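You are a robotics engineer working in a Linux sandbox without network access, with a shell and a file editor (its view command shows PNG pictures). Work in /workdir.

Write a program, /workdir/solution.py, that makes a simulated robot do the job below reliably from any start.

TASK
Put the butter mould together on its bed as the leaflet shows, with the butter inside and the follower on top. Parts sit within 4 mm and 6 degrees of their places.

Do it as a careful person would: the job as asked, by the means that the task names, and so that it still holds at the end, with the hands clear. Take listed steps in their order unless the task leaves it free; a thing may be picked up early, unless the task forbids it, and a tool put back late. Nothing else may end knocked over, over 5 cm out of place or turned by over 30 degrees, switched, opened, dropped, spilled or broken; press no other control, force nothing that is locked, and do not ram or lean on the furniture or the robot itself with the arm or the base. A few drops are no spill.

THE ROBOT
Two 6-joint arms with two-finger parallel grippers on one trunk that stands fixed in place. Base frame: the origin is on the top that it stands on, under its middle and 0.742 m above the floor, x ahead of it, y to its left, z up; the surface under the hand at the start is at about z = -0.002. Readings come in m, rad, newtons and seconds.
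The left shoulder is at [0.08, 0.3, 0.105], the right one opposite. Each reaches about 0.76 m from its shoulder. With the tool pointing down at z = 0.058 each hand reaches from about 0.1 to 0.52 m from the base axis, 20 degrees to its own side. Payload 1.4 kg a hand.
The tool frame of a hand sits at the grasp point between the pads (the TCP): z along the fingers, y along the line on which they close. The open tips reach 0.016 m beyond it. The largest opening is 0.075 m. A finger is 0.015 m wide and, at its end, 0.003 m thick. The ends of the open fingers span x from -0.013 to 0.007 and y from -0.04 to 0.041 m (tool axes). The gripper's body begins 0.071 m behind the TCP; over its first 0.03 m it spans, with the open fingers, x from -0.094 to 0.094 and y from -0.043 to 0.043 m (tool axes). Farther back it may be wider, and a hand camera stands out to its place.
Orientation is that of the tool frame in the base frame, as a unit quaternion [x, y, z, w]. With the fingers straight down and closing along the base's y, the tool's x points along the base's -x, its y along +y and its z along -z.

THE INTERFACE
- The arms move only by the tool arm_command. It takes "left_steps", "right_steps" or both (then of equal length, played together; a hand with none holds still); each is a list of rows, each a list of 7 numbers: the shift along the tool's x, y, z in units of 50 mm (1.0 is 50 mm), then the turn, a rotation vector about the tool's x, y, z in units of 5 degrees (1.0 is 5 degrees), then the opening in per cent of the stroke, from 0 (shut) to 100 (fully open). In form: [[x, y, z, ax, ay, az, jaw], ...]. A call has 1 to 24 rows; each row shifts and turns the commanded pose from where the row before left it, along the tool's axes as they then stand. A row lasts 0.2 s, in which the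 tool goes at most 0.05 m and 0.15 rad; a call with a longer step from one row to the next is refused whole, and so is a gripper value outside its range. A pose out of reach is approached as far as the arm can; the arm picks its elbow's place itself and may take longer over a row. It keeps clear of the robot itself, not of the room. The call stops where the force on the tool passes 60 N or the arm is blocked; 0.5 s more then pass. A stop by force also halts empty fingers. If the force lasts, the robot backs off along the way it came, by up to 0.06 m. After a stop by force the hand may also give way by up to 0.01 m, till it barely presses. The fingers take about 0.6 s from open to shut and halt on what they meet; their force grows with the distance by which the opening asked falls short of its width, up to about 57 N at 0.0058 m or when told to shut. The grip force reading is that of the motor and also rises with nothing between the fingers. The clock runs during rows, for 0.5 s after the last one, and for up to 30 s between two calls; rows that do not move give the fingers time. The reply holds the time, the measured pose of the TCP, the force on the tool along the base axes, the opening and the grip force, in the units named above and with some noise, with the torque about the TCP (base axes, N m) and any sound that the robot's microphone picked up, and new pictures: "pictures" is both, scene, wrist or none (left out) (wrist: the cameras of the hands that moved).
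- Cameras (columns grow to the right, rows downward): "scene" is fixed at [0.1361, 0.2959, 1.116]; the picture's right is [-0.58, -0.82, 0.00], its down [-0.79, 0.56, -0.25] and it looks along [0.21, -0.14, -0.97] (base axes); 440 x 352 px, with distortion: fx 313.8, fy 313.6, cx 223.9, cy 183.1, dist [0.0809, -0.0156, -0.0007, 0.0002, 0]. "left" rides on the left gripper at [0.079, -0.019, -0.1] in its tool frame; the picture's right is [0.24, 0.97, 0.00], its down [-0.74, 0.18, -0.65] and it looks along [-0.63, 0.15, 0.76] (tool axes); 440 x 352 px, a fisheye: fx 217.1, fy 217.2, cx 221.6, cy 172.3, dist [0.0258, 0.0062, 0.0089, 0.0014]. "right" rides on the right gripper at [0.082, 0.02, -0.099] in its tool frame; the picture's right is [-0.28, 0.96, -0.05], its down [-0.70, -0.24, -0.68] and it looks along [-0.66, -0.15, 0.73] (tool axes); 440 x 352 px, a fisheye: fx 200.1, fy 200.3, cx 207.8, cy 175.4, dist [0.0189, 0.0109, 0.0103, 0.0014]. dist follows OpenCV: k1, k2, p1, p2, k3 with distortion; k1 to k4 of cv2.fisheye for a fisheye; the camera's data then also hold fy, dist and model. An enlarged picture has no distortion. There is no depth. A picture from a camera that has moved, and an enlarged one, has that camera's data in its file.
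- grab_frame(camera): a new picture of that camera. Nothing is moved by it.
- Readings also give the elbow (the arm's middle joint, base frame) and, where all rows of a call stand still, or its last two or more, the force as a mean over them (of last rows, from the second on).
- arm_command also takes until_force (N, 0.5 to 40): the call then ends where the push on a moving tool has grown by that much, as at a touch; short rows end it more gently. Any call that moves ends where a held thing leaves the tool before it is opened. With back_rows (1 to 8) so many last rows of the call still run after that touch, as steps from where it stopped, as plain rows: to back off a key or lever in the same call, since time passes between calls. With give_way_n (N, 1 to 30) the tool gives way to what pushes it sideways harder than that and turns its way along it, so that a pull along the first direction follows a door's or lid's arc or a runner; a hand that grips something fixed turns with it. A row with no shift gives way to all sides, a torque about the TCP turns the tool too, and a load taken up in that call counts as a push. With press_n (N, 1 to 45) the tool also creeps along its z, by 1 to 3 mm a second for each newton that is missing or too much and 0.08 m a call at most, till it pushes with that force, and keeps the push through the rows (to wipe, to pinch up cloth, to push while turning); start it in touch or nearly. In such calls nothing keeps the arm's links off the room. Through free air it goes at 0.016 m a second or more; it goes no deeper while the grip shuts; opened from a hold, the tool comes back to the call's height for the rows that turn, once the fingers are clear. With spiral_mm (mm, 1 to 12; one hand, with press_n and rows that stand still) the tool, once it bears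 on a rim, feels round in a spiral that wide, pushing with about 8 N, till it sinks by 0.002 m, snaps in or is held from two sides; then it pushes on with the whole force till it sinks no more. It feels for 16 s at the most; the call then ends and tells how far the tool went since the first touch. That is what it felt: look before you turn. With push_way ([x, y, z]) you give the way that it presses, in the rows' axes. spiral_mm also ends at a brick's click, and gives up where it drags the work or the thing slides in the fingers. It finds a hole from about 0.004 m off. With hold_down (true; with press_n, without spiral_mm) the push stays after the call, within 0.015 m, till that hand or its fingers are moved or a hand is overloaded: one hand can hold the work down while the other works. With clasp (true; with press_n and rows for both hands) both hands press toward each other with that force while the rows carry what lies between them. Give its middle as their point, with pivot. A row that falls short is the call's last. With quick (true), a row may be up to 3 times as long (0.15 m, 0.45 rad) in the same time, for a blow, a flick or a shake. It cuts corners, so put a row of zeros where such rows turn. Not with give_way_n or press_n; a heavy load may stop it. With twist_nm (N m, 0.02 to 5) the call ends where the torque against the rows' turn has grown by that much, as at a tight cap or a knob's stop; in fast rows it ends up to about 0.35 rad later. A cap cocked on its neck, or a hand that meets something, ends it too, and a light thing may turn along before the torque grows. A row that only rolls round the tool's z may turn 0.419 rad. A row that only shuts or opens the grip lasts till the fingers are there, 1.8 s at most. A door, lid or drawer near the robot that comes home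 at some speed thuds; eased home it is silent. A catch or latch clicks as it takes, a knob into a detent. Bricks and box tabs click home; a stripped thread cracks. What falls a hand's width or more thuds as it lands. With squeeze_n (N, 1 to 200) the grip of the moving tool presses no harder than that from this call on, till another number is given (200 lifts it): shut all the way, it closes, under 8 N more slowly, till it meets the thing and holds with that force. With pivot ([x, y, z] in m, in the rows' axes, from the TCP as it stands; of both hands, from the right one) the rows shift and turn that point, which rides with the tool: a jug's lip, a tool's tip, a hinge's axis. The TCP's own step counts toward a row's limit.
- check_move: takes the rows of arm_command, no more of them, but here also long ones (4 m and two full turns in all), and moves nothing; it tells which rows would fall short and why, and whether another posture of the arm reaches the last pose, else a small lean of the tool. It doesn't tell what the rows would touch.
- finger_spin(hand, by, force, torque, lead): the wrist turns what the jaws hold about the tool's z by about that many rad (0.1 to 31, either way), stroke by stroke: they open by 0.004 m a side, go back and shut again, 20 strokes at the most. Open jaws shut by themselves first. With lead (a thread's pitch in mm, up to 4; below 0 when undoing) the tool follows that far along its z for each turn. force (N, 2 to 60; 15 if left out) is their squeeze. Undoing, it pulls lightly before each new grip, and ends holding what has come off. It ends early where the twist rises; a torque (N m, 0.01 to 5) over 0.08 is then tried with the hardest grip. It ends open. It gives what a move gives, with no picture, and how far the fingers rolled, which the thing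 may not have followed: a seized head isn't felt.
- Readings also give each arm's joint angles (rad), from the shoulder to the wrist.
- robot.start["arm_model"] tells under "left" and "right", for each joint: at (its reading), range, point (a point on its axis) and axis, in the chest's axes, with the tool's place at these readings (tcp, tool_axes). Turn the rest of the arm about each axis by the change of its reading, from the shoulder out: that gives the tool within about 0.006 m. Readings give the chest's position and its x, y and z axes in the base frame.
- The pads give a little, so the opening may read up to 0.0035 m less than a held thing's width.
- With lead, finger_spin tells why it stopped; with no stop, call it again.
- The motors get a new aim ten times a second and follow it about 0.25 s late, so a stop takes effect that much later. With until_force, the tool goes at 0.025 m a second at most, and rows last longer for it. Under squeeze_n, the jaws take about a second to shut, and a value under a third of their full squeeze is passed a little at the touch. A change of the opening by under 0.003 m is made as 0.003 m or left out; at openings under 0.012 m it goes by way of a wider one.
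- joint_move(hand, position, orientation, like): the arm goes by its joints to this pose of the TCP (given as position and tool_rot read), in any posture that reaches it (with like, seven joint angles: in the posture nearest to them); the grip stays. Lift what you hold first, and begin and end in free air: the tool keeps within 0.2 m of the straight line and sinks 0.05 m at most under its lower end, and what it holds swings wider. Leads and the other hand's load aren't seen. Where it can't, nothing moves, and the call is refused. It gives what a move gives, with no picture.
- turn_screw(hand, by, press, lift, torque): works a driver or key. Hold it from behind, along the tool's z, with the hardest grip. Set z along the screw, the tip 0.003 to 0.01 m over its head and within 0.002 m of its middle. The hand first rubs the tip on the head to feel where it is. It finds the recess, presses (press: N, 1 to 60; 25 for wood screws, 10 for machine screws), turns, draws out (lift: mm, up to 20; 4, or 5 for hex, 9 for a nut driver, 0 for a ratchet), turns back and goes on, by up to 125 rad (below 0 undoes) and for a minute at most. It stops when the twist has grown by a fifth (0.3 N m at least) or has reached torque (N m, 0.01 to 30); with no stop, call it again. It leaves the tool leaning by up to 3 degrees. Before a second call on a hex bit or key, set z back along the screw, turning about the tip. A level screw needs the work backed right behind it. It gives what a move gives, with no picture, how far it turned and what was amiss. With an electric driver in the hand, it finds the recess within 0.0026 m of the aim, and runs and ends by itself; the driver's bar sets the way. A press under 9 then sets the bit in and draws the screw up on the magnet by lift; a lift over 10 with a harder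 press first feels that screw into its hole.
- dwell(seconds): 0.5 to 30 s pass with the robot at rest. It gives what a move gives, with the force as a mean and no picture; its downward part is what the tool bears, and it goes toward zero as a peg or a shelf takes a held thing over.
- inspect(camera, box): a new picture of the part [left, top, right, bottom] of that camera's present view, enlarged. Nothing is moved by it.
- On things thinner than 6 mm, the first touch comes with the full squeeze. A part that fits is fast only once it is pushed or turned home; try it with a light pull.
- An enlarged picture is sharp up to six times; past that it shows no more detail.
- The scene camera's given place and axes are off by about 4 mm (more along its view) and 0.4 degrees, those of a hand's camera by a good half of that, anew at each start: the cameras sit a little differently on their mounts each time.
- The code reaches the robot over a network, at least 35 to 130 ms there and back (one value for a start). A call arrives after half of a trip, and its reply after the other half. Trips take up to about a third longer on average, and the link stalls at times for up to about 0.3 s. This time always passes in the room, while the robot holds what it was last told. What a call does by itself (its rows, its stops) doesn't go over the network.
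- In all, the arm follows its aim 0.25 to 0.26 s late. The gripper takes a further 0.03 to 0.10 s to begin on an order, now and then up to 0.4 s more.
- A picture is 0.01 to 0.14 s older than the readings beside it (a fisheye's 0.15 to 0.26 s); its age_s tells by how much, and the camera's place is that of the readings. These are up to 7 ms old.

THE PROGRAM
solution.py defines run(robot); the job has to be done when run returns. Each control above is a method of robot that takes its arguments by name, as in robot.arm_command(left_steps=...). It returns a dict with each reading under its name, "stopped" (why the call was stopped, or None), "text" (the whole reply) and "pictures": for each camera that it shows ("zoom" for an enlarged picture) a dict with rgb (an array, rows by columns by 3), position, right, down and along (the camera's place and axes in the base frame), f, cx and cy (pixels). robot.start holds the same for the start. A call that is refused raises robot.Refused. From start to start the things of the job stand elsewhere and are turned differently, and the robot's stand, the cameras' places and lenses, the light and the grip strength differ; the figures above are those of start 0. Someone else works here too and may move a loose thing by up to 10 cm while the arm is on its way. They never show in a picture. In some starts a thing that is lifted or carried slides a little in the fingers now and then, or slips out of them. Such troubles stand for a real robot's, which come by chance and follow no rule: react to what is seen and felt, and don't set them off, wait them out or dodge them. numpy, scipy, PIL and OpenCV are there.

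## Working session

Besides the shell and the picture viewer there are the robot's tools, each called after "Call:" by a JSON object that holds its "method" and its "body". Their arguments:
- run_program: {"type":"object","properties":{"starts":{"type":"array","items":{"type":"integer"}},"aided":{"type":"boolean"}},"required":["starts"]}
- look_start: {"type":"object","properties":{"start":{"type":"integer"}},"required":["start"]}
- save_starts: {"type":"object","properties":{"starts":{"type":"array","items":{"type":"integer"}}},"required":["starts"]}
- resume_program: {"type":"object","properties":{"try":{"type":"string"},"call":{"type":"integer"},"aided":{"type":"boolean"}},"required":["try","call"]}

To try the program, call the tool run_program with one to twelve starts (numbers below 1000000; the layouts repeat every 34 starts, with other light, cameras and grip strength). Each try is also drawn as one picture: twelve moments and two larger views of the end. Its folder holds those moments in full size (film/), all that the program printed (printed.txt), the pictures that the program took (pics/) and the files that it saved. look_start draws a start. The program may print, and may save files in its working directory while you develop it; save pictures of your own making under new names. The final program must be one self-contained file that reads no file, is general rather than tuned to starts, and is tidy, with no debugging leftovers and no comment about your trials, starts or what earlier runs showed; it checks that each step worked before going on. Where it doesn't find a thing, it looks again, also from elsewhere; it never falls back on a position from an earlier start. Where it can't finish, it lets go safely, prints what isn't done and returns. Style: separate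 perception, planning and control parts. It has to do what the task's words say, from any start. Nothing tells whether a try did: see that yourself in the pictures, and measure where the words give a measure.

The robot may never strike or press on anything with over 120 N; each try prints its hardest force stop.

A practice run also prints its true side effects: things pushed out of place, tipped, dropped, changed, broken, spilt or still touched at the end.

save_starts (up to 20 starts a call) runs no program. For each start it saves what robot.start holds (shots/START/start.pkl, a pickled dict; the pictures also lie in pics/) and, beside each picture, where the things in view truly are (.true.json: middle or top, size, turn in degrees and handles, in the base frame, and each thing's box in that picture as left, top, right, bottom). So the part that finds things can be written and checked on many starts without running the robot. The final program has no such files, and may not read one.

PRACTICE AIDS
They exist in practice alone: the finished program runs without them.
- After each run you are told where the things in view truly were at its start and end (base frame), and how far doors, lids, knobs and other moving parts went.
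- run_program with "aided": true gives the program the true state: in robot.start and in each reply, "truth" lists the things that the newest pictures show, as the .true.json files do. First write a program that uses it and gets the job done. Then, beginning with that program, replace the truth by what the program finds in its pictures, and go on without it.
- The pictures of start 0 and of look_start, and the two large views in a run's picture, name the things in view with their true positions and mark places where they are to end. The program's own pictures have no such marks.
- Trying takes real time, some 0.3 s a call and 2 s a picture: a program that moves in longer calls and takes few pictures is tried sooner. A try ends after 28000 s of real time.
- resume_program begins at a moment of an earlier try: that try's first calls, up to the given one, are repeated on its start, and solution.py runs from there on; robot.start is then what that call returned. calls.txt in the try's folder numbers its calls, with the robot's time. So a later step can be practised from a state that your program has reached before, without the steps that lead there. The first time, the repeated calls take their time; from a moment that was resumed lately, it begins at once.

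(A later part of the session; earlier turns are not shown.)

```bash
cd /workdir && cat src/g_room.py src/h_route.py
```

```text
# ======================================================================================
# Planning
# ======================================================================================

WIDEST = 0.075


def gaps_to(blocks, points):
    """The distance of each point from the nearest box; below zero inside."""
    beyond = np.abs(points[:, None] - np.float32(blocks.mean(2))) - np.float32(np.ptp(blocks, axis=2) / 2)
    outside = np.maximum(beyond, 0)
    inside = np.minimum(np.maximum(np.maximum(beyond[..., 0], beyond[..., 1]), beyond[..., 2]), 0)
    return (np.sqrt(np.einsum("pbi,pbi->pb", outside, outside)) + inside).min(1)


def dots(shape, spacing=0.025):
    """A grid of points through each of a shape's blocks."""
    return np.array([point for block in shape.blocks for point in itertools.product(
        *(np.linspace(low, high, int((high - low) / spacing) + 2) for low, high in block))])


def shortfall(value, wanted):
    return (np.maximum(wanted - value, 0) / wanted) ** 2


class Room:
    """What one arm has to keep off: table, things, the robot itself, and what lies beyond the work."""

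    HEED = 0.04
    BERTHS = dict(robot=0.008, leaflet=0.012, block=0.002)

    def __init__(self, scene, limb, part=None, neighbour=None):
        self.limb, self.level = limb, scene.level
        self.bodies = [body for body in scene.bodies + scene.cameras.stand if body is not part]
        self.neighbour = neighbour
        work = np.concatenate([apply(body.world, body.shape.corners) for body in scene.bodies if body.kind != "leaflet"]
                              + [[other.kin.foot + (x, 0, 0) for x in (-0.05, 0.08)] for other in scene.cameras.limbs.values()])
        self.fence = ConvexHull(work[:, :2]).equations
        self.back = scene.bed.local[:3, 1], (work @ scene.bed.local[:3, 1]).max()
        usual = np.array([0, 0.3, 1.7, 1.0, 0, 0])
        self.offsets = limb.kin.solve(limb.reading_for(limb.kin.forward(usual))) - usual

    def balls(self, q, opening, cargo=None):
        """Centres and radii of the balls that cover arm, hand and the points of a cargo, for many postures."""
        hand = self.limb.figure.hand_balls(opening)
        if cargo is not None:
            hand = np.vstack([hand, np.pad(cargo, ((0, 0), (0, 1)))])
        tools = self.limb.kin.forward(q)
        centres, radii = self.limb.figure.arm_balls(q)
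        centres = np.concatenate([centres, hand[:, :3] @ tools[:, :3, :3].transpose(0, 2, 1) + tools[:, None, :3, 3]], 1)
        return np.float32(centres), np.float32(np.append(radii, hand[:, 3]))

    def outside(self, points):
        return (points[..., :2] @ self.fence[:, :2].T + self.fence[:, 2]).max(-1)

    def clearance(self, q, opening, cargo=None):
        """For each posture the narrowest gap to anything, and a cost for reaching out beyond the work."""
        centres, radii = self.balls(q, opening, cargo)
        big = np.flatnonzero(radii > 0.013)
        hand = np.append(big[big >= 10], np.arange(10, len(radii), 6))
        own = (norm(centres[:, hand, None] - centres[:, None, :6]) - radii[hand, None] - radii[:6]).min((1, 2))
        gaps = np.minimum(centres[..., 2] - radii - self.level + 0.004, self.HEED)
        for body in self.bodies:
            blocks = body.shape.blocks
            bounds = apply(body.world, list(itertools.product(*zip(blocks[..., 0].min(0), blocks[..., 1].max(0)))))
            berth, near = self.BERTHS.get(body.kind, 0), np.arange(len(radii)) > 0
            for axis in range(3):
                near = near & (np.abs(centres[..., axis] - bounds[:, axis].mean()) < np.ptp(bounds[:, axis]) / 2 + radii + berth + gaps)
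            found = gaps_to(blocks, np.float32(apply(inverse(body.world), centres[near])))
            gaps[near] = np.minimum(gaps[near], found - np.broadcast_to(radii, near.shape)[near] - berth)
        gap = np.minimum(gaps.min(1), own + 0.01)
        if self.neighbour:
            mine = np.append(np.arange(10), hand)
            apart = cdist(centres[:, mine].reshape(-1, 3), self.neighbour[0]) - self.neighbour[1]
            gap = np.minimum(gap, (apart.min(1).reshape(len(q), -1) - radii[mine]).min(1) - 0.015)
        centres, radii = centres[:, big], radii[big]
        out = np.minimum(self.outside(centres) + radii - 0.08, 0.27 + radii - centres[..., 2])
        out = np.maximum(out, 2 * (centres @ self.back[0] + radii - self.back[1] - 0.11))
        return gap, (np.maximum(out.max(1), 0) / 0.05) ** 2

    def margin(self, q):
        """The angle left before a joint's limit, or before the wrist or the elbow goes slack."""
        q = q + self.offsets
        return np.minimum(self.limb.kin.margin(q), np.minimum(1.4 - np.abs(q[..., 4]), (q[..., 2] - 0.4) / 3))

    def bulk(self, q, opening, cargo=None):
        """The room that this arm takes in the given postures, for its neighbour to keep off."""
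        centres, radii = self.balls(np.array(q), opening, cargo)
        some = (radii > 0.013) | (np.arange(len(radii)) % 5 == 0)
        return centres[:, some].reshape(-1, 3), np.tile(np.maximum(radii[some], 0.015), len(q))

    def path(self, goal, opening, cargo=None):
        """Postures along a short and free way to the goal, bred from bent versions of the straight one."""
        start, random = self.limb.posture, np.random.default_rng(0)
        levers = np.array([0.35, 0.35, 0.3, 0.22, 0.17, 0.08])

        def postures(bends, count):
            share = (1 - np.cos(np.linspace(0, np.pi, count)))[:, None] / 2
            weights = 4 * share * (1 - share) * np.hstack([(1 - share) ** 3 * 2.5, 4 * share * (1 - share), share ** 3 * 2.5])
            return start + share * (goal - start) + weights @ bends

        def judge(bends, count):
            q = postures(bends, count)
            gap, out = (values.reshape(len(q), -1) for values in self.clearance(q.reshape(-1, 6), opening, cargo))
            steps = norm(np.gradient(q, axis=1) * levers)
            ease = np.minimum(gap[:, [0, -1]].min(1, keepdims=True) - 0.002, 0.004)
            faults = np.maximum(ease - gap, 0) + 0.2 * np.maximum(min(self.margin(q[0, [0, -1]]).min() - 0.01, 0.03) - self.margin(q), 0)
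            return (steps * (1 + 25 * shortfall(gap, self.HEED) + 3 * out) + 100 * faults).sum(1), faults.any(1)

        count = int(np.clip(norm((goal - start) * levers) / 0.018, 10, 32))
        bends = np.array([np.tile(np.array([0, -1, -0.6, 0.6, 0, 0]) * lift, (3, 1)) for lift in (0, 0.06, 0.12, 0.25, 0.4)])
        costs = judge(bends, count)[0]
        for width in (0.15, 0.1, 0.06, 0.03) + (0.5, 0.3, 0.2, 0.1, 0.05) * 4:
            best = np.argsort(costs)[:4]
            fresh = np.repeat(bends[best], 6, 0) + random.normal(size=(24, 3, 6)) * random.random((24, 1, 1)) * width * 0.35 / levers
            bends, costs = np.vstack([bends[best], fresh]), np.append(costs[best], judge(fresh, count)[0])
            if width <= 0.05 and not judge(bends[[costs.argmin()]], 3 * count)[1][0]:
                return postures(bends[costs.argmin()], 60)
        raise Trouble("no free way for the %s arm" % self.limb.hand)

    def lookout(self, points, weights, near, keep_off=None, other_eye=None):
        """A free posture from which the hand's camera sees much of the points, and how well it sees each."""
        limb, low, high = self.limb, (-1.7, -0.35, 0.9, -0.2, -1.1, -1.9), (1.7, 1.0, 2.4, 1.45, 1.1, 1.9)
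        q = np.vstack([limb.posture, np.random.default_rng(len(limb.calibration.seen)).uniform(low, high, (6000, 6))])
        tools = limb.kin.forward(q)
        cameras = tools @ limb.figure.mount
        local = (points - cameras[:, None, :3, 3]) @ cameras[:, :3, :3]
        aim, far = unit(local), norm(local)
        seen = (aim[..., 2] > 0.7) & (aim[..., 1] < -0.02) & (aim[..., 1] > -0.62)
        quality = seen * np.minimum(near / far, 1) ** 1.5 * np.clip((cameras[:, None, 2, 3] - points[:, 2]) / far / 0.6, 0, 1)
        worth = quality @ weights / weights.sum() - 0.02 * norm(q - q[0]) - 9 * (tools[:, 2, 3] < 0.14)
        worth[0] += 0.15
        blocked = keep_off or self.neighbour
        rough = np.concatenate([limb.kin.chain(q)[0][:, 1:], tools[:, None, :3, 3], cameras[:, None, :3, 3]], 1)
        worth -= 9 * ((cdist(rough.reshape(-1, 3), blocked[0]) - blocked[1]).reshape(len(q), -1).min(1) < 0.08)
        best = np.argsort(-worth)[:250]
        neighbour, self.neighbour = self.neighbour, blocked
        gap, out = self.clearance(q[best], WIDEST)
        self.neighbour = neighbour
        worth[best] -= 20 * shortfall(gap, 0.035) + out
        best = best[np.argsort(-worth[best])[:16]]
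        for i in best:
            eye = cameras[i, :3, 3]
            hidden = shaded(eye, points, *blocked) | (cast(self.bodies, eye, points - eye)[0] > 1.02)
            worth[i] -= (quality[i] * hidden) @ weights / weights.sum()
            quality[i] *= ~hidden
            if other_eye is not None:
                worth[i] -= 0.7 * shaded(other_eye, points, *self.bulk(q[[i]], WIDEST)) @ weights / weights.sum()
        choice = best[worth[best].argmax()]
        debug("lookout", limb.hand, choice, worth[choice], q[choice])
        return q[choice], quality[choice]


def shaded(eye, points, centres, radii):
    """Tells for each point whether one of the balls lies between it and the eye."""
    along = np.clip(unit(points - eye) @ (centres - eye).T, 0, norm(points - eye)[:, None] - 0.03)
    return (norm(unit(points - eye)[:, None] * along[..., None] - (centres - eye)) < radii).any(1)


APPROACH = 0.05         # from how far back along the fingers a hand comes in
FINGER_GAP = 0.004      # the least room between an open finger and the part
PAD = shift(0.001, 0, -0.008)


def grips(kit, kind, figure):
    """Ways to hold a part: tool poses in its frame, the widths between the pads, and costs."""
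    x, y, z = np.eye(3)
    fans = {        # middle of the pads, closing axis, width, usual direction of the fingers, degrees either way, cost
        "side": [((along, 0, 44), y, 16, -z, 60, abs(along) / 80) for along in (0, -25, 25)],
        "end": [((along, 0, 41), y, 12, -z, 50, abs(along) / 60) for along in (0, -8, 8)],
        "bar": [((-1, 0, 12), y, 26, -z, 60, 0), ((-5, 0, 14), y, 26, -z, 60, 0.2), ((36, 0, 10), y, 18, -z, 50, 0.8),
                ((0, 0, 23), x, 24, -z, 60, 0.8)],
        "pin": [((0, 0, 0), y, 18, -z, 120, 0)],
        "butter": [((0, 0, height), y, 53, -z, 40, cost) for height, cost in ((36, 0), (40, 0.1), (43, 0.4))],
        "follower": [((0, 0, 45), (np.sin(a), np.cos(a), 0), 30, -z, 50, 0) for a in np.arange(6) * np.pi / 6],
    }[kind]
    found = []
    for middle, axis, width, usual, swing, cost in fans:
        balls = figure.hand_balls(width * kit.mm + 0.014)
        for degrees, flip in itertools.product(range(-swing, swing + 1, 5 if kind == "pin" else 10), (1,) if kind == "pin" else (1, -1)):
            along, closing = apply(turn(*np.multiply(axis, degrees * DEG)), usual), flip * np.array(axis)
            grip = pose(np.column_stack([np.cross(closing, along), closing, along]), np.multiply(middle, kit.mm)) @ PAD
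            grip = grip @ shift(z=-0.002 * (kind == "pin"))
            gaps = gaps_to(kit.shapes[kind].blocks, apply(grip, balls[:, :3])) - balls[:, 3]
            if width * kit.mm < WIDEST - 0.003 and (gaps > np.where(balls[:, 2] < -0.07, 0.004, -0.004)).all():
                found.append((grip, width * kit.mm, cost))
    return found


def pokes(shape, point, way, figure):
    """Ways to push a part with shut fingers near a point of it, in the form that grips() gives."""
    balls, found = figure.hand_balls(0.0), []
    for tilt, side, roll in itertools.product((0, 15, 30, 45, 58), range(0, 360, 30), range(0, 360, 45)):
        tool = shift(*point) @ turn(z=side * DEG) @ turn(y=np.pi - tilt * DEG) @ turn(z=(roll - side) * DEG) @ shift(-0.002, 0, -0.013)
        for back in np.arange(0, 0.012, 0.0005) if tilt or not side else ():
            poke = shift(*(-back * way)) @ tool
            gaps = gaps_to(shape.blocks, apply(poke, balls[:, :3])) - balls[:, 3]
            if gaps.min() > 0:
                found += [(poke, 0.0, 100 * back)] * bool(balls[gaps < 0.004, 2].min() > -0.03)
                break
    return found


class Spot:
    """A place for a part. The track leads from a pose in free air to the one at which it is let go."""

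    def __init__(self, track, cost=0.0, seat=None):
        self.track, self.cost, self.seat = np.array(track), cost, seat


def corner_first(kit, half, depth, roll, pitch, sx, sy):
    """Into a tight recess: one corner dips in, finds the recess's corner, and the part is righted."""
    corner = kit.at(sx * half[0], sy * half[1])
    steps = [(-3, -3.2, depth + 18, 1, 1), (-3, -3.2, depth + 4, 1, 1), (-3, -3.2, depth - 2.3, 1, 1), (1.5, -3.2, depth - 2.3, 1, 1),
             (1.5, -3.2, depth - 2.6, 1, 0), (0.5, 1.5, depth - 4.5, 1, 0), (0, 0.7, depth - 7, 0, 0), (0, 0.4, 0, 0, 0)]
    return [corner @ kit.at(sx * x, sy * y, z) @ turn(-sy * roll * a * DEG, sx * pitch * b * DEG) @ inverse(corner)
            for x, y, z, a, b in steps]


def ways_in(kit, kind, seat):
    """The spots by which a part can go into its seat."""
    if kind in ("side", "end", "follower"):
        sizes = dict(side=((105, 8), 8, 12, 1.5), end=((34.2, 6), 58, 14, 4), follower=((50.4, 27.9), 12, 4, 2.5))[kind]
        ways = [(corner_first(kit, *sizes, sx, sy), 0.3 * (kind == "side" and sy > 0)) for sx in (-1, 1) for sy in (-1, 1)]
    elif kind == "bar":
        mouth = kit.at(20, 0, 7)
        ways = [([mouth @ turn(y=slope * share * DEG) @ inverse(mouth) @ kit.at(-out, 0, 1.2)
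                  for out, share in ((130, 1), (120, 1), (95, 1), (max(short, 48), 0), (short, 0))], cost + slope / 8)
                for short, cost in ((0, 0), (16, 0.8), (28, 1.0), (55, 2.5)) for slope in (0, 5)]
    elif kind == "pin":
        mouth = kit.at(z=-14)
        ways = [([mouth @ turn(x=-1.5 * DEG * (out > 0)) @ inverse(mouth) @ kit.at(z=out) for out in (64, 49, 34, short)], cost)
                for short, cost in ((0, 0), (10, 0.3), (20, 0.7), (28, 1.2))]
    else:
        ways = [([kit.at(z=out) for out in (76, 63, 50, short)], (short - 20) / 15) for short in (20, 24, 28, 32, 36)]
    return [Spot(seat @ np.array(track), cost, seat) for track, cost in ways]


class Leg:
    """One carry: the arm, its grip in the part's frame, the width of that, and where the part goes."""

    def __init__(self, limb, grip, width, spot, cost):
        self.limb, self.grip, self.width, self.spot, self.cost = limb, grip, width, spot, cost

    def postures(self, track):
        tools = track[[0, -1, -1]] @ self.grip
        tools[-1] = tools[-1] @ shift(z=-APPROACH)
        return list(self.limb.kin.solve(tools))


class Router:
    """Finds the best way to bring a part to one of some spots, setting it down on the way if need be."""

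    LEG_COST, UNCHECKED = 2.5, 0.25

    def __init__(self, scene, part, ways=None):
        self.scene, self.part, self.limbs = scene, part, list(scene.cameras.limbs.values())
        self.rooms = [Room(scene, limb, part) for limb in self.limbs]
        self.holder = next((limb for limb in self.limbs if limb.held is part), None)
        ways = ways or grips(scene.kit, part.kind, self.limbs[0].figure)
        if self.holder:
            ways.append((inverse(part.local), self.holder.stance.opening, np.inf))
        self.grips, self.widths, self.grip_costs = (np.array(column) for column in zip(*ways))
        self.turns = Kit.symmetries(part.kind)

    def costs(self, track, exact):
        """For each arm, like turn of the part and grip, the cost of leading the part along the track."""
        tools = track[:, None, None] @ self.turns[:, None] @ self.grips
        out = np.full((2,) + tools.shape[1:3], np.inf)
        usable = np.nonzero(tools[-1, :, :, 2, 2] < -0.3)
        tools = np.concatenate([tools[:, usable[0], usable[1]], tools[-1:, usable[0], usable[1]] @ shift(z=-APPROACH)])
        for room, costs in zip(self.rooms, out):
            q = room.limb.kin.solve(tools)
            margin = room.margin(q).min(0)
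            cost = 1.5 * shortfall(margin, 0.25) + 0.7 * np.arccos(np.minimum(-tools[-1, :, 2, 2], 1)) ** 2
            cost[(margin < (0.0 if self.holder else 0.04)) | (np.ptp(q, axis=0).max(1, initial=0) > 1.3)] = np.inf
            for width in np.unique(self.widths) if exact else ():
                some = np.flatnonzero(np.isfinite(cost) & (self.widths[usable[1]] == width))
                if len(some):
                    cost[some] += self.crowding(room, q[:, some], width)
            costs[usable] = cost
        return out

    @staticmethod
    def crowding(room, q, width):
        shut = room.clearance(q[:-2:2].reshape(-1, 6), width)[0].reshape(-1, q.shape[1])
        gap, out = (values.reshape(2, -1) for values in room.clearance(q[-2:].reshape(-1, 6), min(width + 2 * FINGER_GAP, WIDEST)))
        close, loose = np.minimum(shut.min(0), gap[0]), np.minimum(shut[0], gap[1])
        cost = 3 * shortfall(close, 0.007) + 1.5 * shortfall(loose, 0.016) + out.max(0)
        return np.where((close > -0.005) & (loose > 0), cost, np.inf)

    def rest_spots(self):
        """Free places on the table, in many headings."""
        scene, room, spots = self.scene, self.rooms[0], []
        cells = scene.cells[::3, ::3].reshape(-1, 2)
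        cells = np.pad(cells[room.outside(cells) < -0.02], ((0, 0), (0, 1)), constant_values=scene.level)
        cells = cells[np.random.default_rng(0).permutation(len(cells))]
        for degrees in range(0, 360 if len(self.turns) != 2 else 180, 15):
            rest = turn(z=degrees * DEG) @ scene.kit.rests(self.part.kind)[0]
            points = cells[:, None] + apply(rest, dots(self.part.shape))
            gap = np.min([gaps_to(body.shape.blocks, apply(inverse(body.world), points.reshape(-1, 3)))
                          for body in room.bodies], 0).reshape(len(cells), -1).min(1)
            free = np.flatnonzero((gap > 0.012) & (scene.is_bare(points).mean(1) > 0.9) & (room.outside(points).max(1) < 0.02))
            for i in np.roll(free, degrees)[:30]:
                where = shift(*cells[i]) @ rest
                spots.append(Spot([shift(z=0.04) @ where, shift(z=0.008) @ where, where], shortfall(gap[i], 0.04)))
        return spots

    def best(self, source, goals, direct=False):
        """The first leg of the cheapest route, or None; source is the track out of where the part lies."""
        first = np.full((2, len(self.turns), len(self.grips)), np.inf)
        if self.holder:
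            first[self.limbs.index(self.holder), 0, -1] = 0
        else:
            first = self.costs(source, True) + self.grip_costs
        leg = self.search(first, goals, [])
        if not direct and (not leg or leg.cost > self.LEG_COST + 1):
            leg = self.search(first, goals, self.rest_spots())
        return leg

    def search(self, first, goals, rests):
        spots, checked = goals + rests, {}
        table = np.array([self.costs(spot.track, False).min(1).ravel() + spot.cost for spot in spots])
        table[len(goals):] += self.UNCHECKED
        for _ in range(150):
            route, cost = self.cheapest(first.min(1).ravel(), table, len(goals))
            if not np.isfinite(cost):
                return None
            if all(i in checked for _, i in route):
                (arm, grip), i = divmod(route[0][0], len(self.grips)), route[0][1]
                taken, put = (self.turns[costs[arm, :, grip].argmin()] for costs in (first, checked[i]))
                spot = Spot(spots[i].track @ put @ taken.T, spots[i].cost, spots[i].seat)
                debug("route", self.part.kind, cost, len(spots), len(checked), [(*divmod(g, len(self.grips)), i) for g, i in route])
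                return Leg(self.limbs[arm], taken @ self.grips[grip], self.widths[grip], spot, cost)
            for i in {i for _, i in route} - set(checked):
                checked[i] = self.costs(spots[i].track, True)
                table[i] = checked[i].min(1).ravel() + spots[i].cost + self.obstruction(spots[i])
        return None

    def obstruction(self, spot):
        """A cost for loose things in the part's own way."""
        points = np.concatenate([apply(where, dots(self.part.shape, 0.015)) for where in spot.track])
        loose = [body for body in self.rooms[0].bodies if norm((body.centre - self.scene.bed.centre)[:2]) > 0.115]
        return 3 * shortfall(min(gaps_to(body.shape.blocks, apply(inverse(body.world), points)).min() for body in loose), 0.005)

    def cheapest(self, holding, table, goals):
        """The cheapest chain of (arm and grip, spot) that ends on one of the first spots, and its cost."""
        chains, best = [[] for _ in holding], ([], np.inf)
        for _ in range(4):
            totals = holding + table
            holds, arrivals = totals.argmin(1), totals.min(1)
            goal = arrivals[:goals].argmin()
            if arrivals[goal] < best[1]:
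                best = chains[holds[goal]] + [(holds[goal], goal)], arrivals[goal]
            if len(table) == goals:
                break
            onward = arrivals[goals:, None] + table[goals:] + np.tile(self.grip_costs, 2) + self.LEG_COST
            chains = [chains[holds[i]] + [(holds[i], i)] for i in onward.argmin(0) + goals]
            holding = onward.min(0)
        return best
```

```bash
cd /workdir && cat src/i_control.py src/j_job.py dev/harness.py dev/main.py dev/lib.py dev/plan.py dev/why.py dev/mksv.py dev/look.py
```

```text
# ======================================================================================
# Control
# ======================================================================================

class Arm:
    """Moves one arm. The soft joints stop short of their aim, so the aim is set ahead by a lead."""

    ROW_UNITS = np.array([0.05] * 3 + [5 * DEG] * 3)
    MOST_LEAD = np.array([6 * MM, 6 * MM, 8 * MM] + [1.5 * DEG] * 3)

    def __init__(self, robot, limb, limbs):
        self.robot, self.limb, self.limbs, self.jaw = robot, limb, limbs, 100.0
        self.rebase()

    def rebase(self):
        """Counts from where the tool has come to rest in free air."""
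        self.aim = self.target = self.limb.stance.read
        self.lead = np.zeros(6)

    def play(self, aims, **options):
        aims = np.array([self.aim, *aims])
        rows = [[*map(float, step), self.jaw] for step in twist_between(aims[:-1], aims[1:]).round(9) / self.ROW_UNITS]
        self.aim = aims[-1]
        for first in range(0, len(rows), 24):
            try:
                reply = self.robot.arm_command(**{self.limb.hand + "_steps": rows[first:first + 24]}, **options)
            except self.robot.Refused as refusal:
                self.rebase()
                raise Trouble(str(refusal))
            for limb in self.limbs.values():
                limb.update(reply)
            self.force = np.array(reply[self.limb.hand + "_wrist_force"])
            if reply["stopped"]:
                self.rebase()
                raise Trouble(reply["stopped"])

    def sweep(self, postures, pace=1.0):
        """Runs through joint readings, with a soft start and end."""
        kin = self.limb.kin
        poses = kin.forward(np.clip(postures, kin.LOW, kin.HIGH))
        poses[0] = self.limb.stance.read
        steps = twist_between(poses[:-1], poses[1:])
        clock = np.append(0, np.cumsum(np.maximum(norm(steps[:, :3]) / 0.04, norm(steps[:, 3:]) / 0.14) + 1e-9)) / pace
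        count = int(clock[-1]) + 3
        speeds = np.minimum(np.minimum(np.arange(count) + 1, count - np.arange(count)), 3)
        places = np.interp(np.cumsum(speeds) / speeds.sum() * clock[-1], clock, np.arange(len(poses))) - 1e-9
        self.rebase()
        self.play([blend(poses[int(at)], poses[int(at) + 1], at % 1) for at in places] + [poses[-1]])
        self.rebase()

    def travel(self, path, pace=1.0):
        """Follows a planned path of true postures."""
        limb, kin = self.limb, self.limb.kin
        ends = kin.solve(np.array([limb.stance.read, limb.reading_for(kin.forward(path[-1]))])) - path[[0, -1]]
        self.sweep(path + np.linspace(*ends, len(path)), pace)

    def miss(self):
        """From the reading to the target, along and about the world's axes."""
        read = self.limb.stance.read
        return np.append(self.target[:3, 3] - read[:3, 3], rotvec(self.target @ inverse(read)))

    def steer(self, target, tries, within, speed=0.008):
        self.target = target
        for _ in range(tries):
            aim = pose(turn(*self.lead[3:])[:3, :3] @ target[:3, :3], target[:3, 3] + self.lead[:3])
            step = twist_between(self.aim, aim)
            count = int(max(norm(step[:3]) / speed, norm(step[3:]) / speed / 8)) + 1
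            self.play([blend(self.aim, aim, (k + 1) / count) for k in range(count)] + [aim])
            miss = self.miss()
            if max(norm(miss[:3]), 0.12 * norm(miss[3:])) < within:
                break
            self.lead = np.clip(self.lead + miss, -self.MOST_LEAD, self.MOST_LEAD)

    def glide(self, tool, within=np.inf):
        """Goes straight to a true pose through free air."""
        self.rebase()
        self.steer(self.limb.reading_for(tool), 6, within, 0.012)
        debug("glide", md(self.miss()), md(self.lead), self.force)

    def ease(self, tool, stride=0.008):
        """Leads the tool to a true pose through light touches; False where something stops it."""
        start, goal = self.target, self.limb.reading_for(tool)
        way = goal[:3, 3] - start[:3, 3]
        count = int(norm(way) / stride) + 1
        for k in range(1, count + 1):
            self.steer(blend(start, goal, k / count), 3 if k == count else 1, 1.0 * MM, 0.005)
            debug("ease", k, count, md(self.miss()), md(self.lead), self.force)
            if norm(self.miss()[:3]) > 5.5 * MM and not self.wiggle():
                return False
        return True

    def wiggle(self):
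        """Rocks the tool while it goes on pushing; True if that has freed it."""
        way, aim = unit(self.miss()[:3]), self.aim
        rocks = []
        for k in range(14):
            size = np.sin(np.pi * (k + 1) / 14)
            aside, about = (np.sin(k * rate + np.arange(3) * 2.1) * size for rate in (1.1, 0.75))
            rocks.append(shift(*np.cross(way, aside) * 6 * MM) @ aim @ turn(*about * 1.5 * DEG))
        self.play(rocks)
        debug("wiggle", md(self.miss()), self.force)
        return norm(self.miss()[:3]) < 4 * MM

    def relax(self):
        """Takes the push off whatever the tool touches."""
        self.lead = np.zeros(6)
        self.steer(self.limb.stance.read, 1, np.inf)

    def open(self, width):
        jaw = float(np.clip(100 * width / WIDEST, 0, 100))
        if abs(jaw - self.jaw) > 1:
            self.jaw = jaw
            self.play([self.aim])

    def shut(self, squeeze):
        self.jaw = 0.0
        self.play([self.aim] * 3, squeeze_n=squeeze)
        for _ in range(4):
            before = self.limb.stance.opening
            self.play([self.aim])
            if before - self.limb.stance.opening < MM:
                break
        debug("shut", self.limb.stance.opening / MM, REC.last[self.limb.hand + "_finger_force"])


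# ======================================================================================
# The job
# ======================================================================================

class Job:
    """Looks, plans and moves, one carry at a time, till every part has been seen in its seat."""

    OVERVIEW = dict(right=[(0.2, -0.1, 1.3, 1.45, 0, 0), (0.45, -0.2, 1.25, 1.4, -0.55, 1.5)],
                    left=[(0.5, -0.1, 1.3, 1.45, 0, 0), (1.2, -0.25, 1.6, 1.4, 0.6, -1.85)])
    SECOND_VIEW = (-0.35, -0.1, 1.4, 1.4, 0.7, -1.15)

    def __init__(self, robot):
        self.limbs = {hand: Limb(hand, robot.start) for hand in HANDS}
        self.arms = {limb: Arm(robot, limb, self.limbs) for limb in self.limbs.values()}
        self.cameras = Cameras(robot, self.limbs)
        self.scene = Scene(self.cameras)

    def other(self, limb):
        return next(other for other in self.arms if other is not limb)

    def room(self, limb):
        other = self.other(limb)
        return Room(self.scene, limb, limb.held, Room(self.scene, other).bulk([other.posture], other.stance.opening))

    def travel(self, limb, posture):
        cargo = apply(limb.held.local, dots(limb.held.shape)) if limb.held else None
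        debug("travel", limb.hand, posture)
        self.arms[limb].travel(self.room(limb).path(posture, limb.stance.opening, cargo), 0.8 if limb.held else 1.0)

    # ---- looking ----

    def survey(self):
        scene, cameras = self.scene, self.cameras
        for hand, postures in self.OVERVIEW.items():
            limb = self.limbs[hand]
            stops = [limb.kin.solve(limb.stance.read)] + postures
            self.arms[limb].sweep(np.concatenate([np.linspace(a, b, 30) for a, b in zip(stops, stops[1:])]))
            cameras.measure_mount(hand)
        points = area(scene.WORK_MIDDLE, scene.WORK_RADIUS, scene.level)
        pictures = [cameras.mosaic(name, points) for name in cameras.lenses]
        left = self.limbs["left"]
        self.arms[left].sweep(np.linspace(left.kin.solve(left.stance.read), self.SECOND_VIEW, 40))
        scene.survey(pictures + [cameras.mosaic("left", points)])
        debug("survey", scene.missing(), scene.kit.scale, scene.bed.local)

    def watch(self, leg, postures, points):
        """Sends the idle arm out of the way, to where its camera sees the points."""
        idle = self.other(leg.limb)
        taken = Room(self.scene, leg.limb).bulk(postures + [leg.limb.posture], WIDEST)
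        posture = self.room(idle).lookout(points, np.ones(len(points)), 0.33, taken, self.cameras.fixed.local[:3, 3])[0]
        if norm(posture - idle.posture) > 0.01:
            self.travel(idle, posture)
            self.arms[idle].open(WIDEST)
            self.scene.register(self.cameras.whole(idle.hand))

    def locate(self, part, limb, site=None, shifts=4, turns=3):
        doubt = level_doubt(part, (shifts, shifts, shifts / 2), turns)
        if part is limb.held:
            into = carry(inverse(part.local) @ inverse(PAD))
            doubt = into @ spread((shifts, 0.7, shifts), (1, 2 * turns, 1.5)) @ into.T
        if not self.scene.locate(part, limb, doubt, site):
            raise Trouble("the %s is not where it was" % part.kind)

    # ---- the state of the mould ----

    def seats(self, kind):
        return [self.scene.bed.local @ seat for seat in self.scene.kit.seats()[kind]]

    def offset(self, part, seat):
        """The shift of a part's middle from its seat, in the seat's axes, and the angle between them."""
        angle = norm(rotvec(inverse(seat) @ part.world @ Kit.symmetries(part.kind))).min()
        return apply(inverse(seat), part.centre) - part.shape.centre, lean(part.world) if part.kind == "pin" else angle

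    def sits(self, part, seat):
        away, angle = self.offset(part, seat)
        return part.parent is None and norm(away) < 3 * MM and angle < 5 * DEG

    def entered(self, part, seat):
        """Tells whether a part is some way into its seat."""
        (away, angle), mm = self.offset(part, seat), self.scene.kit.mm
        way, depth = ((-1, 0, 0), 108) if part.kind == "bar" else (UP, dict(side=8, pin=42, follower=12).get(part.kind, 56))
        return angle < 12 * DEG and -4 * MM < away @ way < depth * mm and norm(np.cross(away, way)) < 6 * MM

    def way_out(self, part):
        """The track by which a part comes free of where it is."""
        if part.kind == "pin" and abs(part.local[2, 2]) < 0.95:
            part.local = part.local @ turn(z=np.arctan2(part.local[2, 1], part.local[2, 0]))
        for seat in self.seats(part.kind):
            if self.entered(part, seat):
                return np.array([pose(seat[:3, :3], ways_in(self.scene.kit, part.kind, seat)[0].track[0, :3, 3]), part.local])
        return np.array([shift(z=0.035) @ part.local, part.local])

    # ---- handling ----

    def fetch(self, part, leg):
        limb, arm = leg.limb, self.arms[leg.limb]
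        before = part.local
        self.travel(limb, limb.kin.solve(part.local @ leg.grip @ shift(z=-APPROACH)))
        self.locate(part, limb)
        if norm(twist_between(before, part.local) * (1, 1, 1, 0.05, 0.05, 0.05)) > 0.012:
            return False
        tool, room = part.local @ leg.grip, Room(self.scene, limb, part)
        openings = np.minimum(leg.width + 2 * np.array([0.011, 0.007, FINGER_GAP]), WIDEST)
        arm.open(max(openings, key=lambda opening: min(room.clearance(limb.kin.solve(tool)[None], opening)[0][0], 0.004)))
        arm.glide(tool @ shift(z=-0.028), 2 * MM)
        self.locate(part, limb, shifts=2, turns=2)
        arm.glide(part.local @ leg.grip, 1.2 * MM)
        arm.shut(5 if part.kind == "butter" else 200)
        if abs(limb.stance.opening - leg.width + 1.5 * MM) > 4.5 * MM:
            arm.open(leg.width + 0.02)
            arm.glide(limb.tool @ shift(z=-APPROACH))
            raise Trouble("the fingers missed the %s" % part.kind)
        lift = self.way_out(part)
        limb.take(part)
        arm.glide(lift[0] @ inverse(lift[1]) @ limb.tool, 5 * MM)
        self.locate(part, limb)
        return True

    def deliver(self, part, leg):
        limb, arm, track = leg.limb, self.arms[leg.limb], leg.spot.track
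        self.travel(limb, limb.kin.solve(track[0] @ inverse(part.local)))
        for _ in range(3):
            self.locate(part, limb, track[-1])
            arm.glide(track[0] @ inverse(part.local), 2 * MM)
            arm.glide(track[1] @ inverse(part.local), 1.2 * MM)
            self.locate(part, limb, track[-1], 1.5, 1)
            arm.glide(track[1] @ inverse(part.local), 0.8 * MM)
            arm.rebase()
            if all(arm.ease(where @ inverse(part.local)) for where in track[2:]):
                arm.relax()
                self.locate(part, limb, None, 2, 2)
                away, angle = self.offset(part, track[-1])
                debug("placed", part.kind, away / MM, angle / DEG)
                if norm(away) < 3.5 * MM and angle < 5 * DEG:
                    return self.release(limb)
            arm.relax()
            arm.glide(shift(*(track[0] - track[-1])[:3, 3]) @ track[-1] @ inverse(part.local))
        raise Trouble("the %s does not go in" % part.kind)

    def release(self, limb):
        arm, part = self.arms[limb], limb.held
        limb.let_go()
        arm.open(limb.stance.opening + 2 * FINGER_GAP + 2 * MM)
        arm.glide(limb.tool @ shift(z=-APPROACH))
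        for seat in self.seats(part.kind):
            if part.kind in ("pin", "butter") and self.entered(part, seat):
                part.local = shift(z=seat[2, 3] - part.local[2, 3]) @ part.local
        self.locate(part, limb)
        debug("released", part.kind, [(self.offset(part, seat)[0] / MM, self.offset(part, seat)[1] / DEG) for seat in self.seats(part.kind) if self.entered(part, seat)])

    def push(self, part, point, way, goal):
        """Pushes a part at one of its points, along one of its axes, to a pose."""
        start = part.local @ shift(*(-0.01 * way))
        track = np.array([start, start, blend(start, goal, 0.5), goal])
        leg = Router(self.scene, part, pokes(part.shape, point, way, self.limbs["left"].figure)).best(track[:2], [Spot(track)], True)
        if not leg:
            raise Trouble("no way to push the %s" % part.kind)
        limb, arm = leg.limb, self.arms[leg.limb]
        self.watch(leg, leg.postures(track) + leg.postures(track[:2]), apply(goal, dots(part.shape)))
        arm.shut(200)
        self.travel(limb, limb.kin.solve(start @ leg.grip @ shift(z=-APPROACH)))
        self.locate(part, limb)
        arm.glide(start @ leg.grip, 1.5 * MM)
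        arm.ease(goal @ leg.grip)
        arm.relax()
        arm.glide(shift(*(-0.008 * goal[:3, :3] @ way)) @ limb.tool)
        part.local = limb.tool @ inverse(leg.grip) @ shift(*(0.007 * way))
        arm.glide(limb.tool @ shift(z=-APPROACH))
        self.locate(part, limb)
        debug("pushed", md(twist_between(goal, part.local)))

    def advance(self, kind):
        """Does one step toward filling the seats of one kind; False if they are filled."""
        scene, parts = self.scene, self.scene.of_kind(kind)
        seats = [seat for seat in self.seats(kind) if not any(self.sits(part, seat) for part in parts)]
        parts = [part for part in parts if not any(self.sits(part, seat) for seat in self.seats(kind))]
        if not seats:
            return False
        for part, seat in itertools.product(parts, seats):
            if kind == "bar" and part.parent is None and self.entered(part, seat):
                self.push(part, np.array([-12, 0, 12]) * scene.kit.mm, np.array([1.0, 0, 0]), seat @ shift(1.5 * MM))
                return True
        goals = [spot for seat in seats for spot in ways_in(scene.kit, kind, seat)]
        held = [part for part in parts if part.parent]
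        plans = [(part, Router(scene, part).best(None if held else self.way_out(part), goals)) for part in held or parts]
        plans = [(part, leg) for part, leg in plans if leg]
        if not plans:
            raise Trouble("no way to bring a %s to its place" % kind)
        part, leg = min(plans, key=lambda plan: plan[1].cost)
        postures = leg.postures(leg.spot.track) + ([] if held else leg.postures(self.way_out(part)))
        debug("LEG", kind, "held" * bool(held), leg.limb.hand, leg.cost, leg.grip, part.world, leg.spot.track[-1])
        self.watch(leg, postures, apply(leg.spot.track[1], dots(part.shape)))
        (self.deliver if held else self.fetch)(part, leg)
        return True

# ---------------- dev harness ----------------
import pickle, time, os, json, io, traceback, zlib
np.set_printoptions(precision=2,suppress=True,linewidth=200)
_KITS={}
class _P(pickle.Pickler):
    def persistent_id(s,o):
        if isinstance(o,type) and globals().get(o.__name__) is o and o.__name__ not in('Rotation','ConvexHull'): return ('cls',o.__name__)
        if isinstance(o,Rec): return ('robot',)
        if s.kit is not None:
            if o is s.kit: return ('kit',float(o.scale))
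            if isinstance(o,Shape):
                for k,v in s.kit.shapes.items():
                    if v is o: return ('shape',float(s.kit.scale),k)
    def reducer_override(s,o):
        if isinstance(o,Picture):
            d={k:v for k,v in o.__dict__.items() if k!='smooth'}
            return (_PicMaker,(),d)
        return NotImplemented
class _PicMaker:
    def __setstate__(s,d):
        s.__dict__.update(d);s.smooth=cv2.GaussianBlur(s.rgb.astype(np.float32),(0,0),0.7);s.__class__=Picture
class _U(pickle.Unpickler):
    def persistent_load(s,p):
        if p[0]=='cls': return globals()[p[1]]
        if p[0]=='robot': return REC
        if p[1] not in _KITS: _KITS[p[1]]=Kit(p[1])
        return _KITS[p[1]] if p[0]=='kit' else _KITS[p[1]].shapes[p[2]]
def save(path,o,kit=None):
    b=io.BytesIO();p=_P(b);p.kit=kit;p.dump(o);open(path,'wb').write(zlib.compress(b.getvalue(),1))
def restore(path):
    return _U(io.BytesIO(zlib.decompress(open(path,'rb').read()))).load()
class Rec:
    def __init__(s,robot,n=0):
        s.r=robot;s.start=robot.start;s.Refused=robot.Refused;s.n=n;s.t=robot.start.get('time',0);s.t0=time.time();s.log=open('log.txt','w',buffering=1);s.truth=robot.start.get('truth');s.k=0;s.wait=0
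    def __getattr__(s,name):
        f=getattr(s.r,name)
        def call(**k):
            t=time.time();r=f(**k);s.n+=1;s.wait+=time.time()-t;s.t=r.get('time',s.t);s.last=r
            if r.get('truth'): s.truth=r['truth']
            if r.get('stopped'): debug('STOPPED',r['stopped'])
            for key in r:
                if 'sound' in key and r[key]: debug('SOUND',r[key])
            return r
        return call
REC=None;VERB=[];QUIET={'ev','seek','leaf','top'}
def fmt(x):
    if isinstance(x,(float,np.floating)): return '%.2f'%x
    if isinstance(x,np.ndarray) and x.shape==(4,4): return '<%s>'%' '.join('%.1f'%v for v in [*x[:3,3]/MM,*rotvec(x)/DEG])
    if isinstance(x,(np.ndarray,tuple,list)): return '['+' '.join(fmt(v) for v in x)+']'
    return str(x)
def md(t): return np.asarray(t)/np.array([MM]*3+[DEG]*3)
def debug(tag,*a):
    if REC is None:
        if tag in VERB or 'all' in VERB: print(tag,*map(fmt,a))
    elif tag not in QUIET: print(REC.n,'%.0f'%(time.time()-REC.t0),tag,*map(fmt,a),file=REC.log)
def debug_save(tag,o,kit):
    if REC is not None: save('%s_%04d.pkl'%(tag,REC.n),o,kit)
def run(robot):
    global REC
    cfg=json.load(open('/workdir/cfg.json'))
    REC=robot=Rec(robot)
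    if cfg.get('resume'):
        job=restore('/workdir/'+cfg['resume']);REC.n=int(cfg['resume'][-8:-4])
    else:
        job=Job(robot);job.survey()
    try:
        for kind in job.scene.kit.seats():
            for _ in range(12):
                debug_save('ck',job,job.scene.kit)
                if not job.advance(kind): break
            if kind==cfg.get('until'): break
    except Exception as e:
        debug('FAIL',traceback.format_exc());print(REC.n,repr(e))
    print('real %.0f wait %.0f'%(time.time()-REC.t0,REC.wait))
import sys,glob,pickle,json,time,os
sys.path.insert(0,'/workdir')
for f in sorted(glob.glob('/workdir/src/*.py'))+['/workdir/dev/harness.py']: exec(compile(open(f).read(),f,'exec'))
from mont import mont
VERB+=os.environ.get('V','').split()
def draw(pic,bodies,others=(),k=2,gain=1.3,text=None):
    o=Outline(pic,bodies,others,2.0)
    im=cv2.resize(np.clip(pic.rgb*gain,0,255).astype(np.uint8),None,fx=k,fy=k,interpolation=cv2.INTER_CUBIC)
    cols=[(0,255,0),(0,255,255),(255,0,255),(255,255,255),(80,140,255),(255,0,0)]
    for p,i in zip(o.pixels,o.owner):
        x,y=np.rint((p+0.5)*k-0.5).astype(int); im[y,x]=cols[i%6]
        if k>1: im[y,x+1]=cols[i%6]
    if text: cv2.putText(im,text,(4,16),0,0.5,(255,255,0),1)
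    return im
exec(open('/workdir/dev/lib.py').read())
def lev(p):
    if p.kind=='pin' and abs(p.local[2,2])<.95:
        z=p.local[:3,2];y=unit(np.cross(z,UP));p.local=pose(np.column_stack([np.cross(y,z),y,z]),p.local[:3,3])
last=[]
def debug(tag,*a):
    if tag=='route': last[:]=[a[-1]]
for s in sys.argv[1:]:
    S,V,truth=restore(f'sv/s{s}.pkl');o=[s];t=time.time()
    for kind,seats in S.kit.seats().items():
        seats=[S.bed.local@x for x in seats]
        for p in S.of_kind(kind):
            lev(p);leg=Router(S,p).best(np.array([shift(z=.035)@p.local,p.local]),[w for x in seats for w in ways_in(S.kit,kind,x)])
            o.append('%s %s'%(kind[:3],'%.1f:%s%d'%(leg.cost,''.join('LR'[a] for a,g,i in last[0]),last[0][-1][2]%len(ways_in(S.kit,kind,seats[0]))) if leg else 'NONE'))
            p.local=seats.pop(last[0][-1][2]//len(ways_in(S.kit,kind,seats[0])) if leg else 0)
    print(*o,'%.0fs'%(time.time()-t))
exec(open('/workdir/dev/lib.py').read())
def why(S,p,src,goals):
    R=Router(S,p);f=lambda c:'%d/%s'%(np.isfinite(c).sum(),fmt(c.min((1,2))))
    print(p.kind,fmt(p.world),'src',f(R.costs(src,False)),f(R.costs(src,True)),'goals',[fmt(R.costs(g.track,True).min((1,2))+R.obstruction(g)) for g in goals][:16],'rests',len(R.rest_spots()))
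    print('  near',[(b.kind,round(gaps_to(b.shape.blocks,apply(inverse(b.world)@p.world,dots(p.shape,.008))).min()/MM)) for b in R.rooms[0].bodies if gaps_to(b.shape.blocks,apply(inverse(b.world)@p.world,dots(p.shape))).min()<.04])
if __name__=='__main__':
  ims=[]
  for a in sys.argv[1:]:
    s,k=a.split(':');S,V,truth=restore(f'sv/s{s}.pkl')
    p=V[0];im=p.rgb.copy()
    for u in p.project(np.pad(S.cells[S.bare>.6],((0,0),(0,1)),constant_values=S.level)): cv2.circle(im,tuple(np.int32(u)),1,(0,255,0),-1)
    c=np.int32(np.clip(p.project(S.bed.centre),[450,360],p.size-[450,360]));ims.append(cv2.resize(im[c[1]-360:c[1]+360,c[0]-450:c[0]+450],None,fx=.6,fy=.6,interpolation=cv2.INTER_AREA))
    for kind,seats in S.kit.seats().items():
        seats=[S.bed.local@x for x in seats]
        if kind==k:
            for p in S.of_kind(kind): why(S,p,np.array([shift(z=.035)@p.local,p.local]),[w for x in seats for w in ways_in(S.kit,kind,x)])
            break
        for p,x in zip(S.of_kind(kind),seats): p.local=x
  mont(ims,3,'/tmp/a.png')
exec(open('/workdir/dev/det.py').read().split("if __name__")[0])
for s in map(int,sys.argv[1:]):
    S,V,truth=load(s);S.survey(V[:3]);m=S.missing()
    if m: S.survey(V)
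    else: S.register(V[3])
    print(s,m,S.missing(),*['%s %.0f'%(B[0].kind[:3],min(norm(b.centre-t['centre'])/MM for b in B)) for t in truth for B in [S.of_kind(NAMES.get(t['name']))] if B and B[0].kind not in('side','end')]);save(f'sv/s{s}.pkl',(S,V,truth),S.kit)
# usage: look.py run_dir n1 n2 ...   (re-measures saved looks, draws overlays)
exec(open('/workdir/dev/lib.py').read())
VERB+=['look'];ims=[]
for n in sys.argv[2:]:
    S,b,limb,doubt,P=restore(glob.glob('runs/%s*/look_%04d.pkl'%(sys.argv[1],int(n)))[0])
    t=time.time();ok=S.measure(b,limb,doubt,P) if not os.environ.get('RAW') else 0;print(n,ok,'%.1fs'%(time.time()-t),fmt(inverse(S.bed.local)@b.world))
    row=[draw(p,[b]+[m for m in S.marks() if m is not b],S.bodies,1,text=n) for p in P]
    ims+=row+[row[0]*0]*(4-len(row))
mont(ims,4,'/tmp/a.png')
```

View /workdir/start0/pics/000_scene.png

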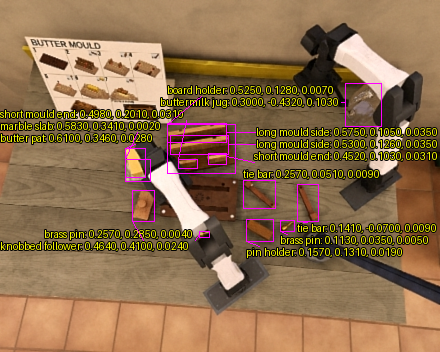

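```bash
cd /workdir && cat dev/det.py mont.py; ls runs shots sv; du -sh runs; df -h . | tail -1; cat shots/0/pics/*scene*.true.json | head -c 2500
```

```text
exec(open('/workdir/dev/lib.py').read())
class Fake: pass
def load(s):
    log,st,fing=pickle.load(open(f'/workdir/runs/010_start{s}/log.pkl','rb'));V=[]
    r=Fake();r.start=st;limbs={h:Limb(h,st) for h in HANDS};cams=Cameras(r,limbs)
    for f in fing:
        limbs[f['cam']].stance=Stance(limbs[f['cam']],f['read'],.075);r.inspect=lambda **k:{'pictures':{'zoom':f['pic']}};cams.measure_mount(f['cam'])
    for l in log:
        for h in HANDS: limbs[h].stance=Stance(limbs[h],l['reads'][h],.075)
        V.append(Picture(dict(l['pic'],rgb=cv2.imdecode(l['pic']['rgb'],1)),cams.frame(l['cam']),cams.solids(l['cam'])))
    cams.robot=None;truth={}
    for T in [st.get('truth')]+[l['pic']['truth'] for l in log]:
        for t in T or []: truth[t['name'],tuple(t['centre'])]=t
    return Scene(cams),V,list(truth.values())
NAMES={'long mould side':'side','short mould end':'end','tie bar':'bar','brass pin':'pin','butter pat':'butter','knobbed follower':'follower','pin holder':'block','board holder':'holder','butter mould leaflet':'leaflet'}
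if __name__=='__main__':
  ims=[]
  for s in map(int,sys.argv[2:]):
    S,V,truth=load(s);t=time.time();S.survey(V[:3]);m=S.missing()
    if m: S.survey(V)
    print(s,'%.0fs'%(time.time()-t),m,S.missing(),'scale %.3f'%S.kit.scale,[round(t['size'][0]/.21,3) for t in truth if t['name']=='long mould side'][:1],'lev %.1f'%(S.level/MM),end=' ')
    for t in truth:
        B=S.of_kind(NAMES.get(t['name']))
        if B and B[0].kind not in('side','end'): print(B[0].kind[:3],'%.0f'%min(norm(b.centre-t['centre'])/MM for b in B),end=' ')
    print();p=V[int(sys.argv[1])]
    ims.append(cv2.resize(draw(p,S.bodies,[],1),None,fx=.7,fy=.7,interpolation=cv2.INTER_AREA))
  mont(ims,2,'/tmp/a.png')
import pickle,numpy as np,cv2,sys
def mont(ims,n,path):
    h=max(i.shape[0] for i in ims);w=max(i.shape[1] for i in ims)
    rows=(len(ims)+n-1)//n
    M=np.zeros((rows*h,n*w,3),np.uint8)
    for k,i in enumerate(ims):
        M[k//n*h:k//n*h+i.shape[0],k%n*w:k%n*w+i.shape[1]]=i
    cv2.imwrite(path,M[...,::-1])
if __name__=='__main__':
    ims=[]
    for s in range(34):
        d=pickle.load(open(f'shots/{s}/start.pkl','rb'))
        p=d['pictures']['scene']
        im=p['rgb'].copy();cv2.putText(im,str(s),(5,25),0,0.9,(255,0,255),2)
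        ims.append(im)
        print(s,p['position'],p['along'],p['f'],p['rgb'].shape,d['left_position'],d['right_position'],d['pictures']['left']['f'],d['pictures']['left']['model'])
    for k in range(3): mont(ims[k*12:k*12+12],4,f'/tmp/m{k}.png')
runs:
003_start20
004_start20
005_start20
007_start20
007_start54
008_start20
009_start0
009_start8
010_start104
010_start107
010_start110
010_start112
010_start115
010_start121
010_start126
010_start129
010_start131
010_start132
010_start133
010_start134
011_start112
011_start121
012_start131
013_start131
014_start131

shots:
0
1
10
1000
11
12
13
14
15
16
17
18
19
2
20
21
22
23
24
25
26
27
28
29
3
30
31
32
33
34
4
42
44
5
500020
54
6
7
8
88
9

sv:
pre104.pkl
pre107.pkl
pre110.pkl
pre112.pkl
pre115.pkl
pre121.pkl
pre126.pkl
pre129.pkl
pre131.pkl
pre132.pkl
pre133.pkl
pre134.pkl
s104.pkl
s107.pkl
s110.pkl
s112.pkl
s115.pkl
s121.pkl
s126.pkl
s129.pkl
s131.pkl
s132.pkl
s133.pkl
s134.pkl
1.1G	runs
/dev/vda        252G  3.0G   79G   4% /
{"time_s": 0.0, "things": [{"name": "long mould side", "centre": [0.53, 0.126, 0.035], "size": [0.207, 0.016, 0.065], "yaw": -115.0, "tilt": 0, "foot_top_z": [0.003, 0.068], "box": [170, 135, 228, 154]}, {"name": "short mould end", "centre": [0.498, 0.201, 0.031], "size": [0.068, 0.012, 0.057], "yaw": 65.0, "tilt": 0, "foot_top_z": [0.003, 0.06], "box": [178, 159, 197, 168]}, {"name": "tie bar", "centre": [0.141, -0.07, 0.009], "size": [0.026, 0.137, 0.024], "yaw": -106.0, "tilt": 0, "foot_top_z": [-0.002, 0.021], "box": [297, 184, 318, 221]}, {"name": "brass pin", "centre": [0.257, 0.285, 0.004], "size": [0.018, 0.018, 0.059], "yaw": 145.0, "tilt": 82, "foot_top_z": [-0.012, 0.021], "box": [199, 231, 209, 237]}, {"name": "long mould side", "centre": [0.575, 0.105, 0.035], "size": [0.207, 0.016, 0.065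], "yaw": -115.0, "tilt": 0, "foot_top_z": [0.003, 0.068], "box": [167, 123, 226, 142]}, {"name": "short mould end", "centre": [0.452, 0.103, 0.031], "size": [0.068, 0.012, 0.057], "yaw": 65.0, "tilt": 0, "foot_top_z": [0.003, 0.06], "box": [208, 153, 226, 164]}, {"name": "tie bar", "centre": [0.257, 0.051, 0.009], "size": [0.026, 0.137, 0.024], "yaw": 103.0, "tilt": 0, "foot_top_z": [-0.002, 0.021], "box": [243, 180, 275, 208]}, {"name": "brass pin", "centre": [0.113, 0.035, 0.005], "size": [0.018, 0.018, 0.059], "yaw": -179.0, "tilt": 82, "foot_top_z": [-0.008, 0.017], "box": [280, 220, 294, 231]}, {"name": "butter pat", "centre": [0.61, 0.346, 0.028], "size": [0.097, 0.052, 0.045], "yaw": -19.0, "tilt": 0, "foot_top_z": [0.006, 0.051], "box": [125, 148, 145, 177]}, {"name": "knobbed follower", "centre": [0.464, 0.41, 0.024], "size": [0.1, 0.055, 0.052], "yaw": 131.0, "tilt": 0, "foot_top_z": [-0.002, 0.05], "box": [132, 190, 154, 221]}, {"name": "buttermilk jug", "centre": [0.3, -0.432, 0.103], "size": [0.175, 0.119, 0.21], "yaw": 82.0, "tilt": 0, "foot_top_z": [-0.002, 0.208], "handles": [[0.312, -0.352, 0.131]], "box": [345, 83, 381, 126]}, {"name": "marble slab", "centre": [0.583, 0.341, 0.002], "size": [0.127, 0.086, 0.008], "yaw": -124.0, "tilt": 0, "foot_top_z": [-0.002, 0.006], "box": [125, 159, 150, 181]}, {"name": "board holder", "centre": [0.525, 0.128, 0.007], "size": [0.233, 0.154, 0.018], "yaw": -115.0, "tilt": 0, "foot_top_z": [-0.002, 0.015], "box": [167, 124, 235, 173]}, {"name": "pin holder", "centre": [0.157, 0.131, 0.019], "size": [0.089, 0.043, 0.032], "yaw": -155.0, "tilt": 90, "foot_top_z": [-0.002, 0.041], "box": [246, 219, 273, 241]}
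```

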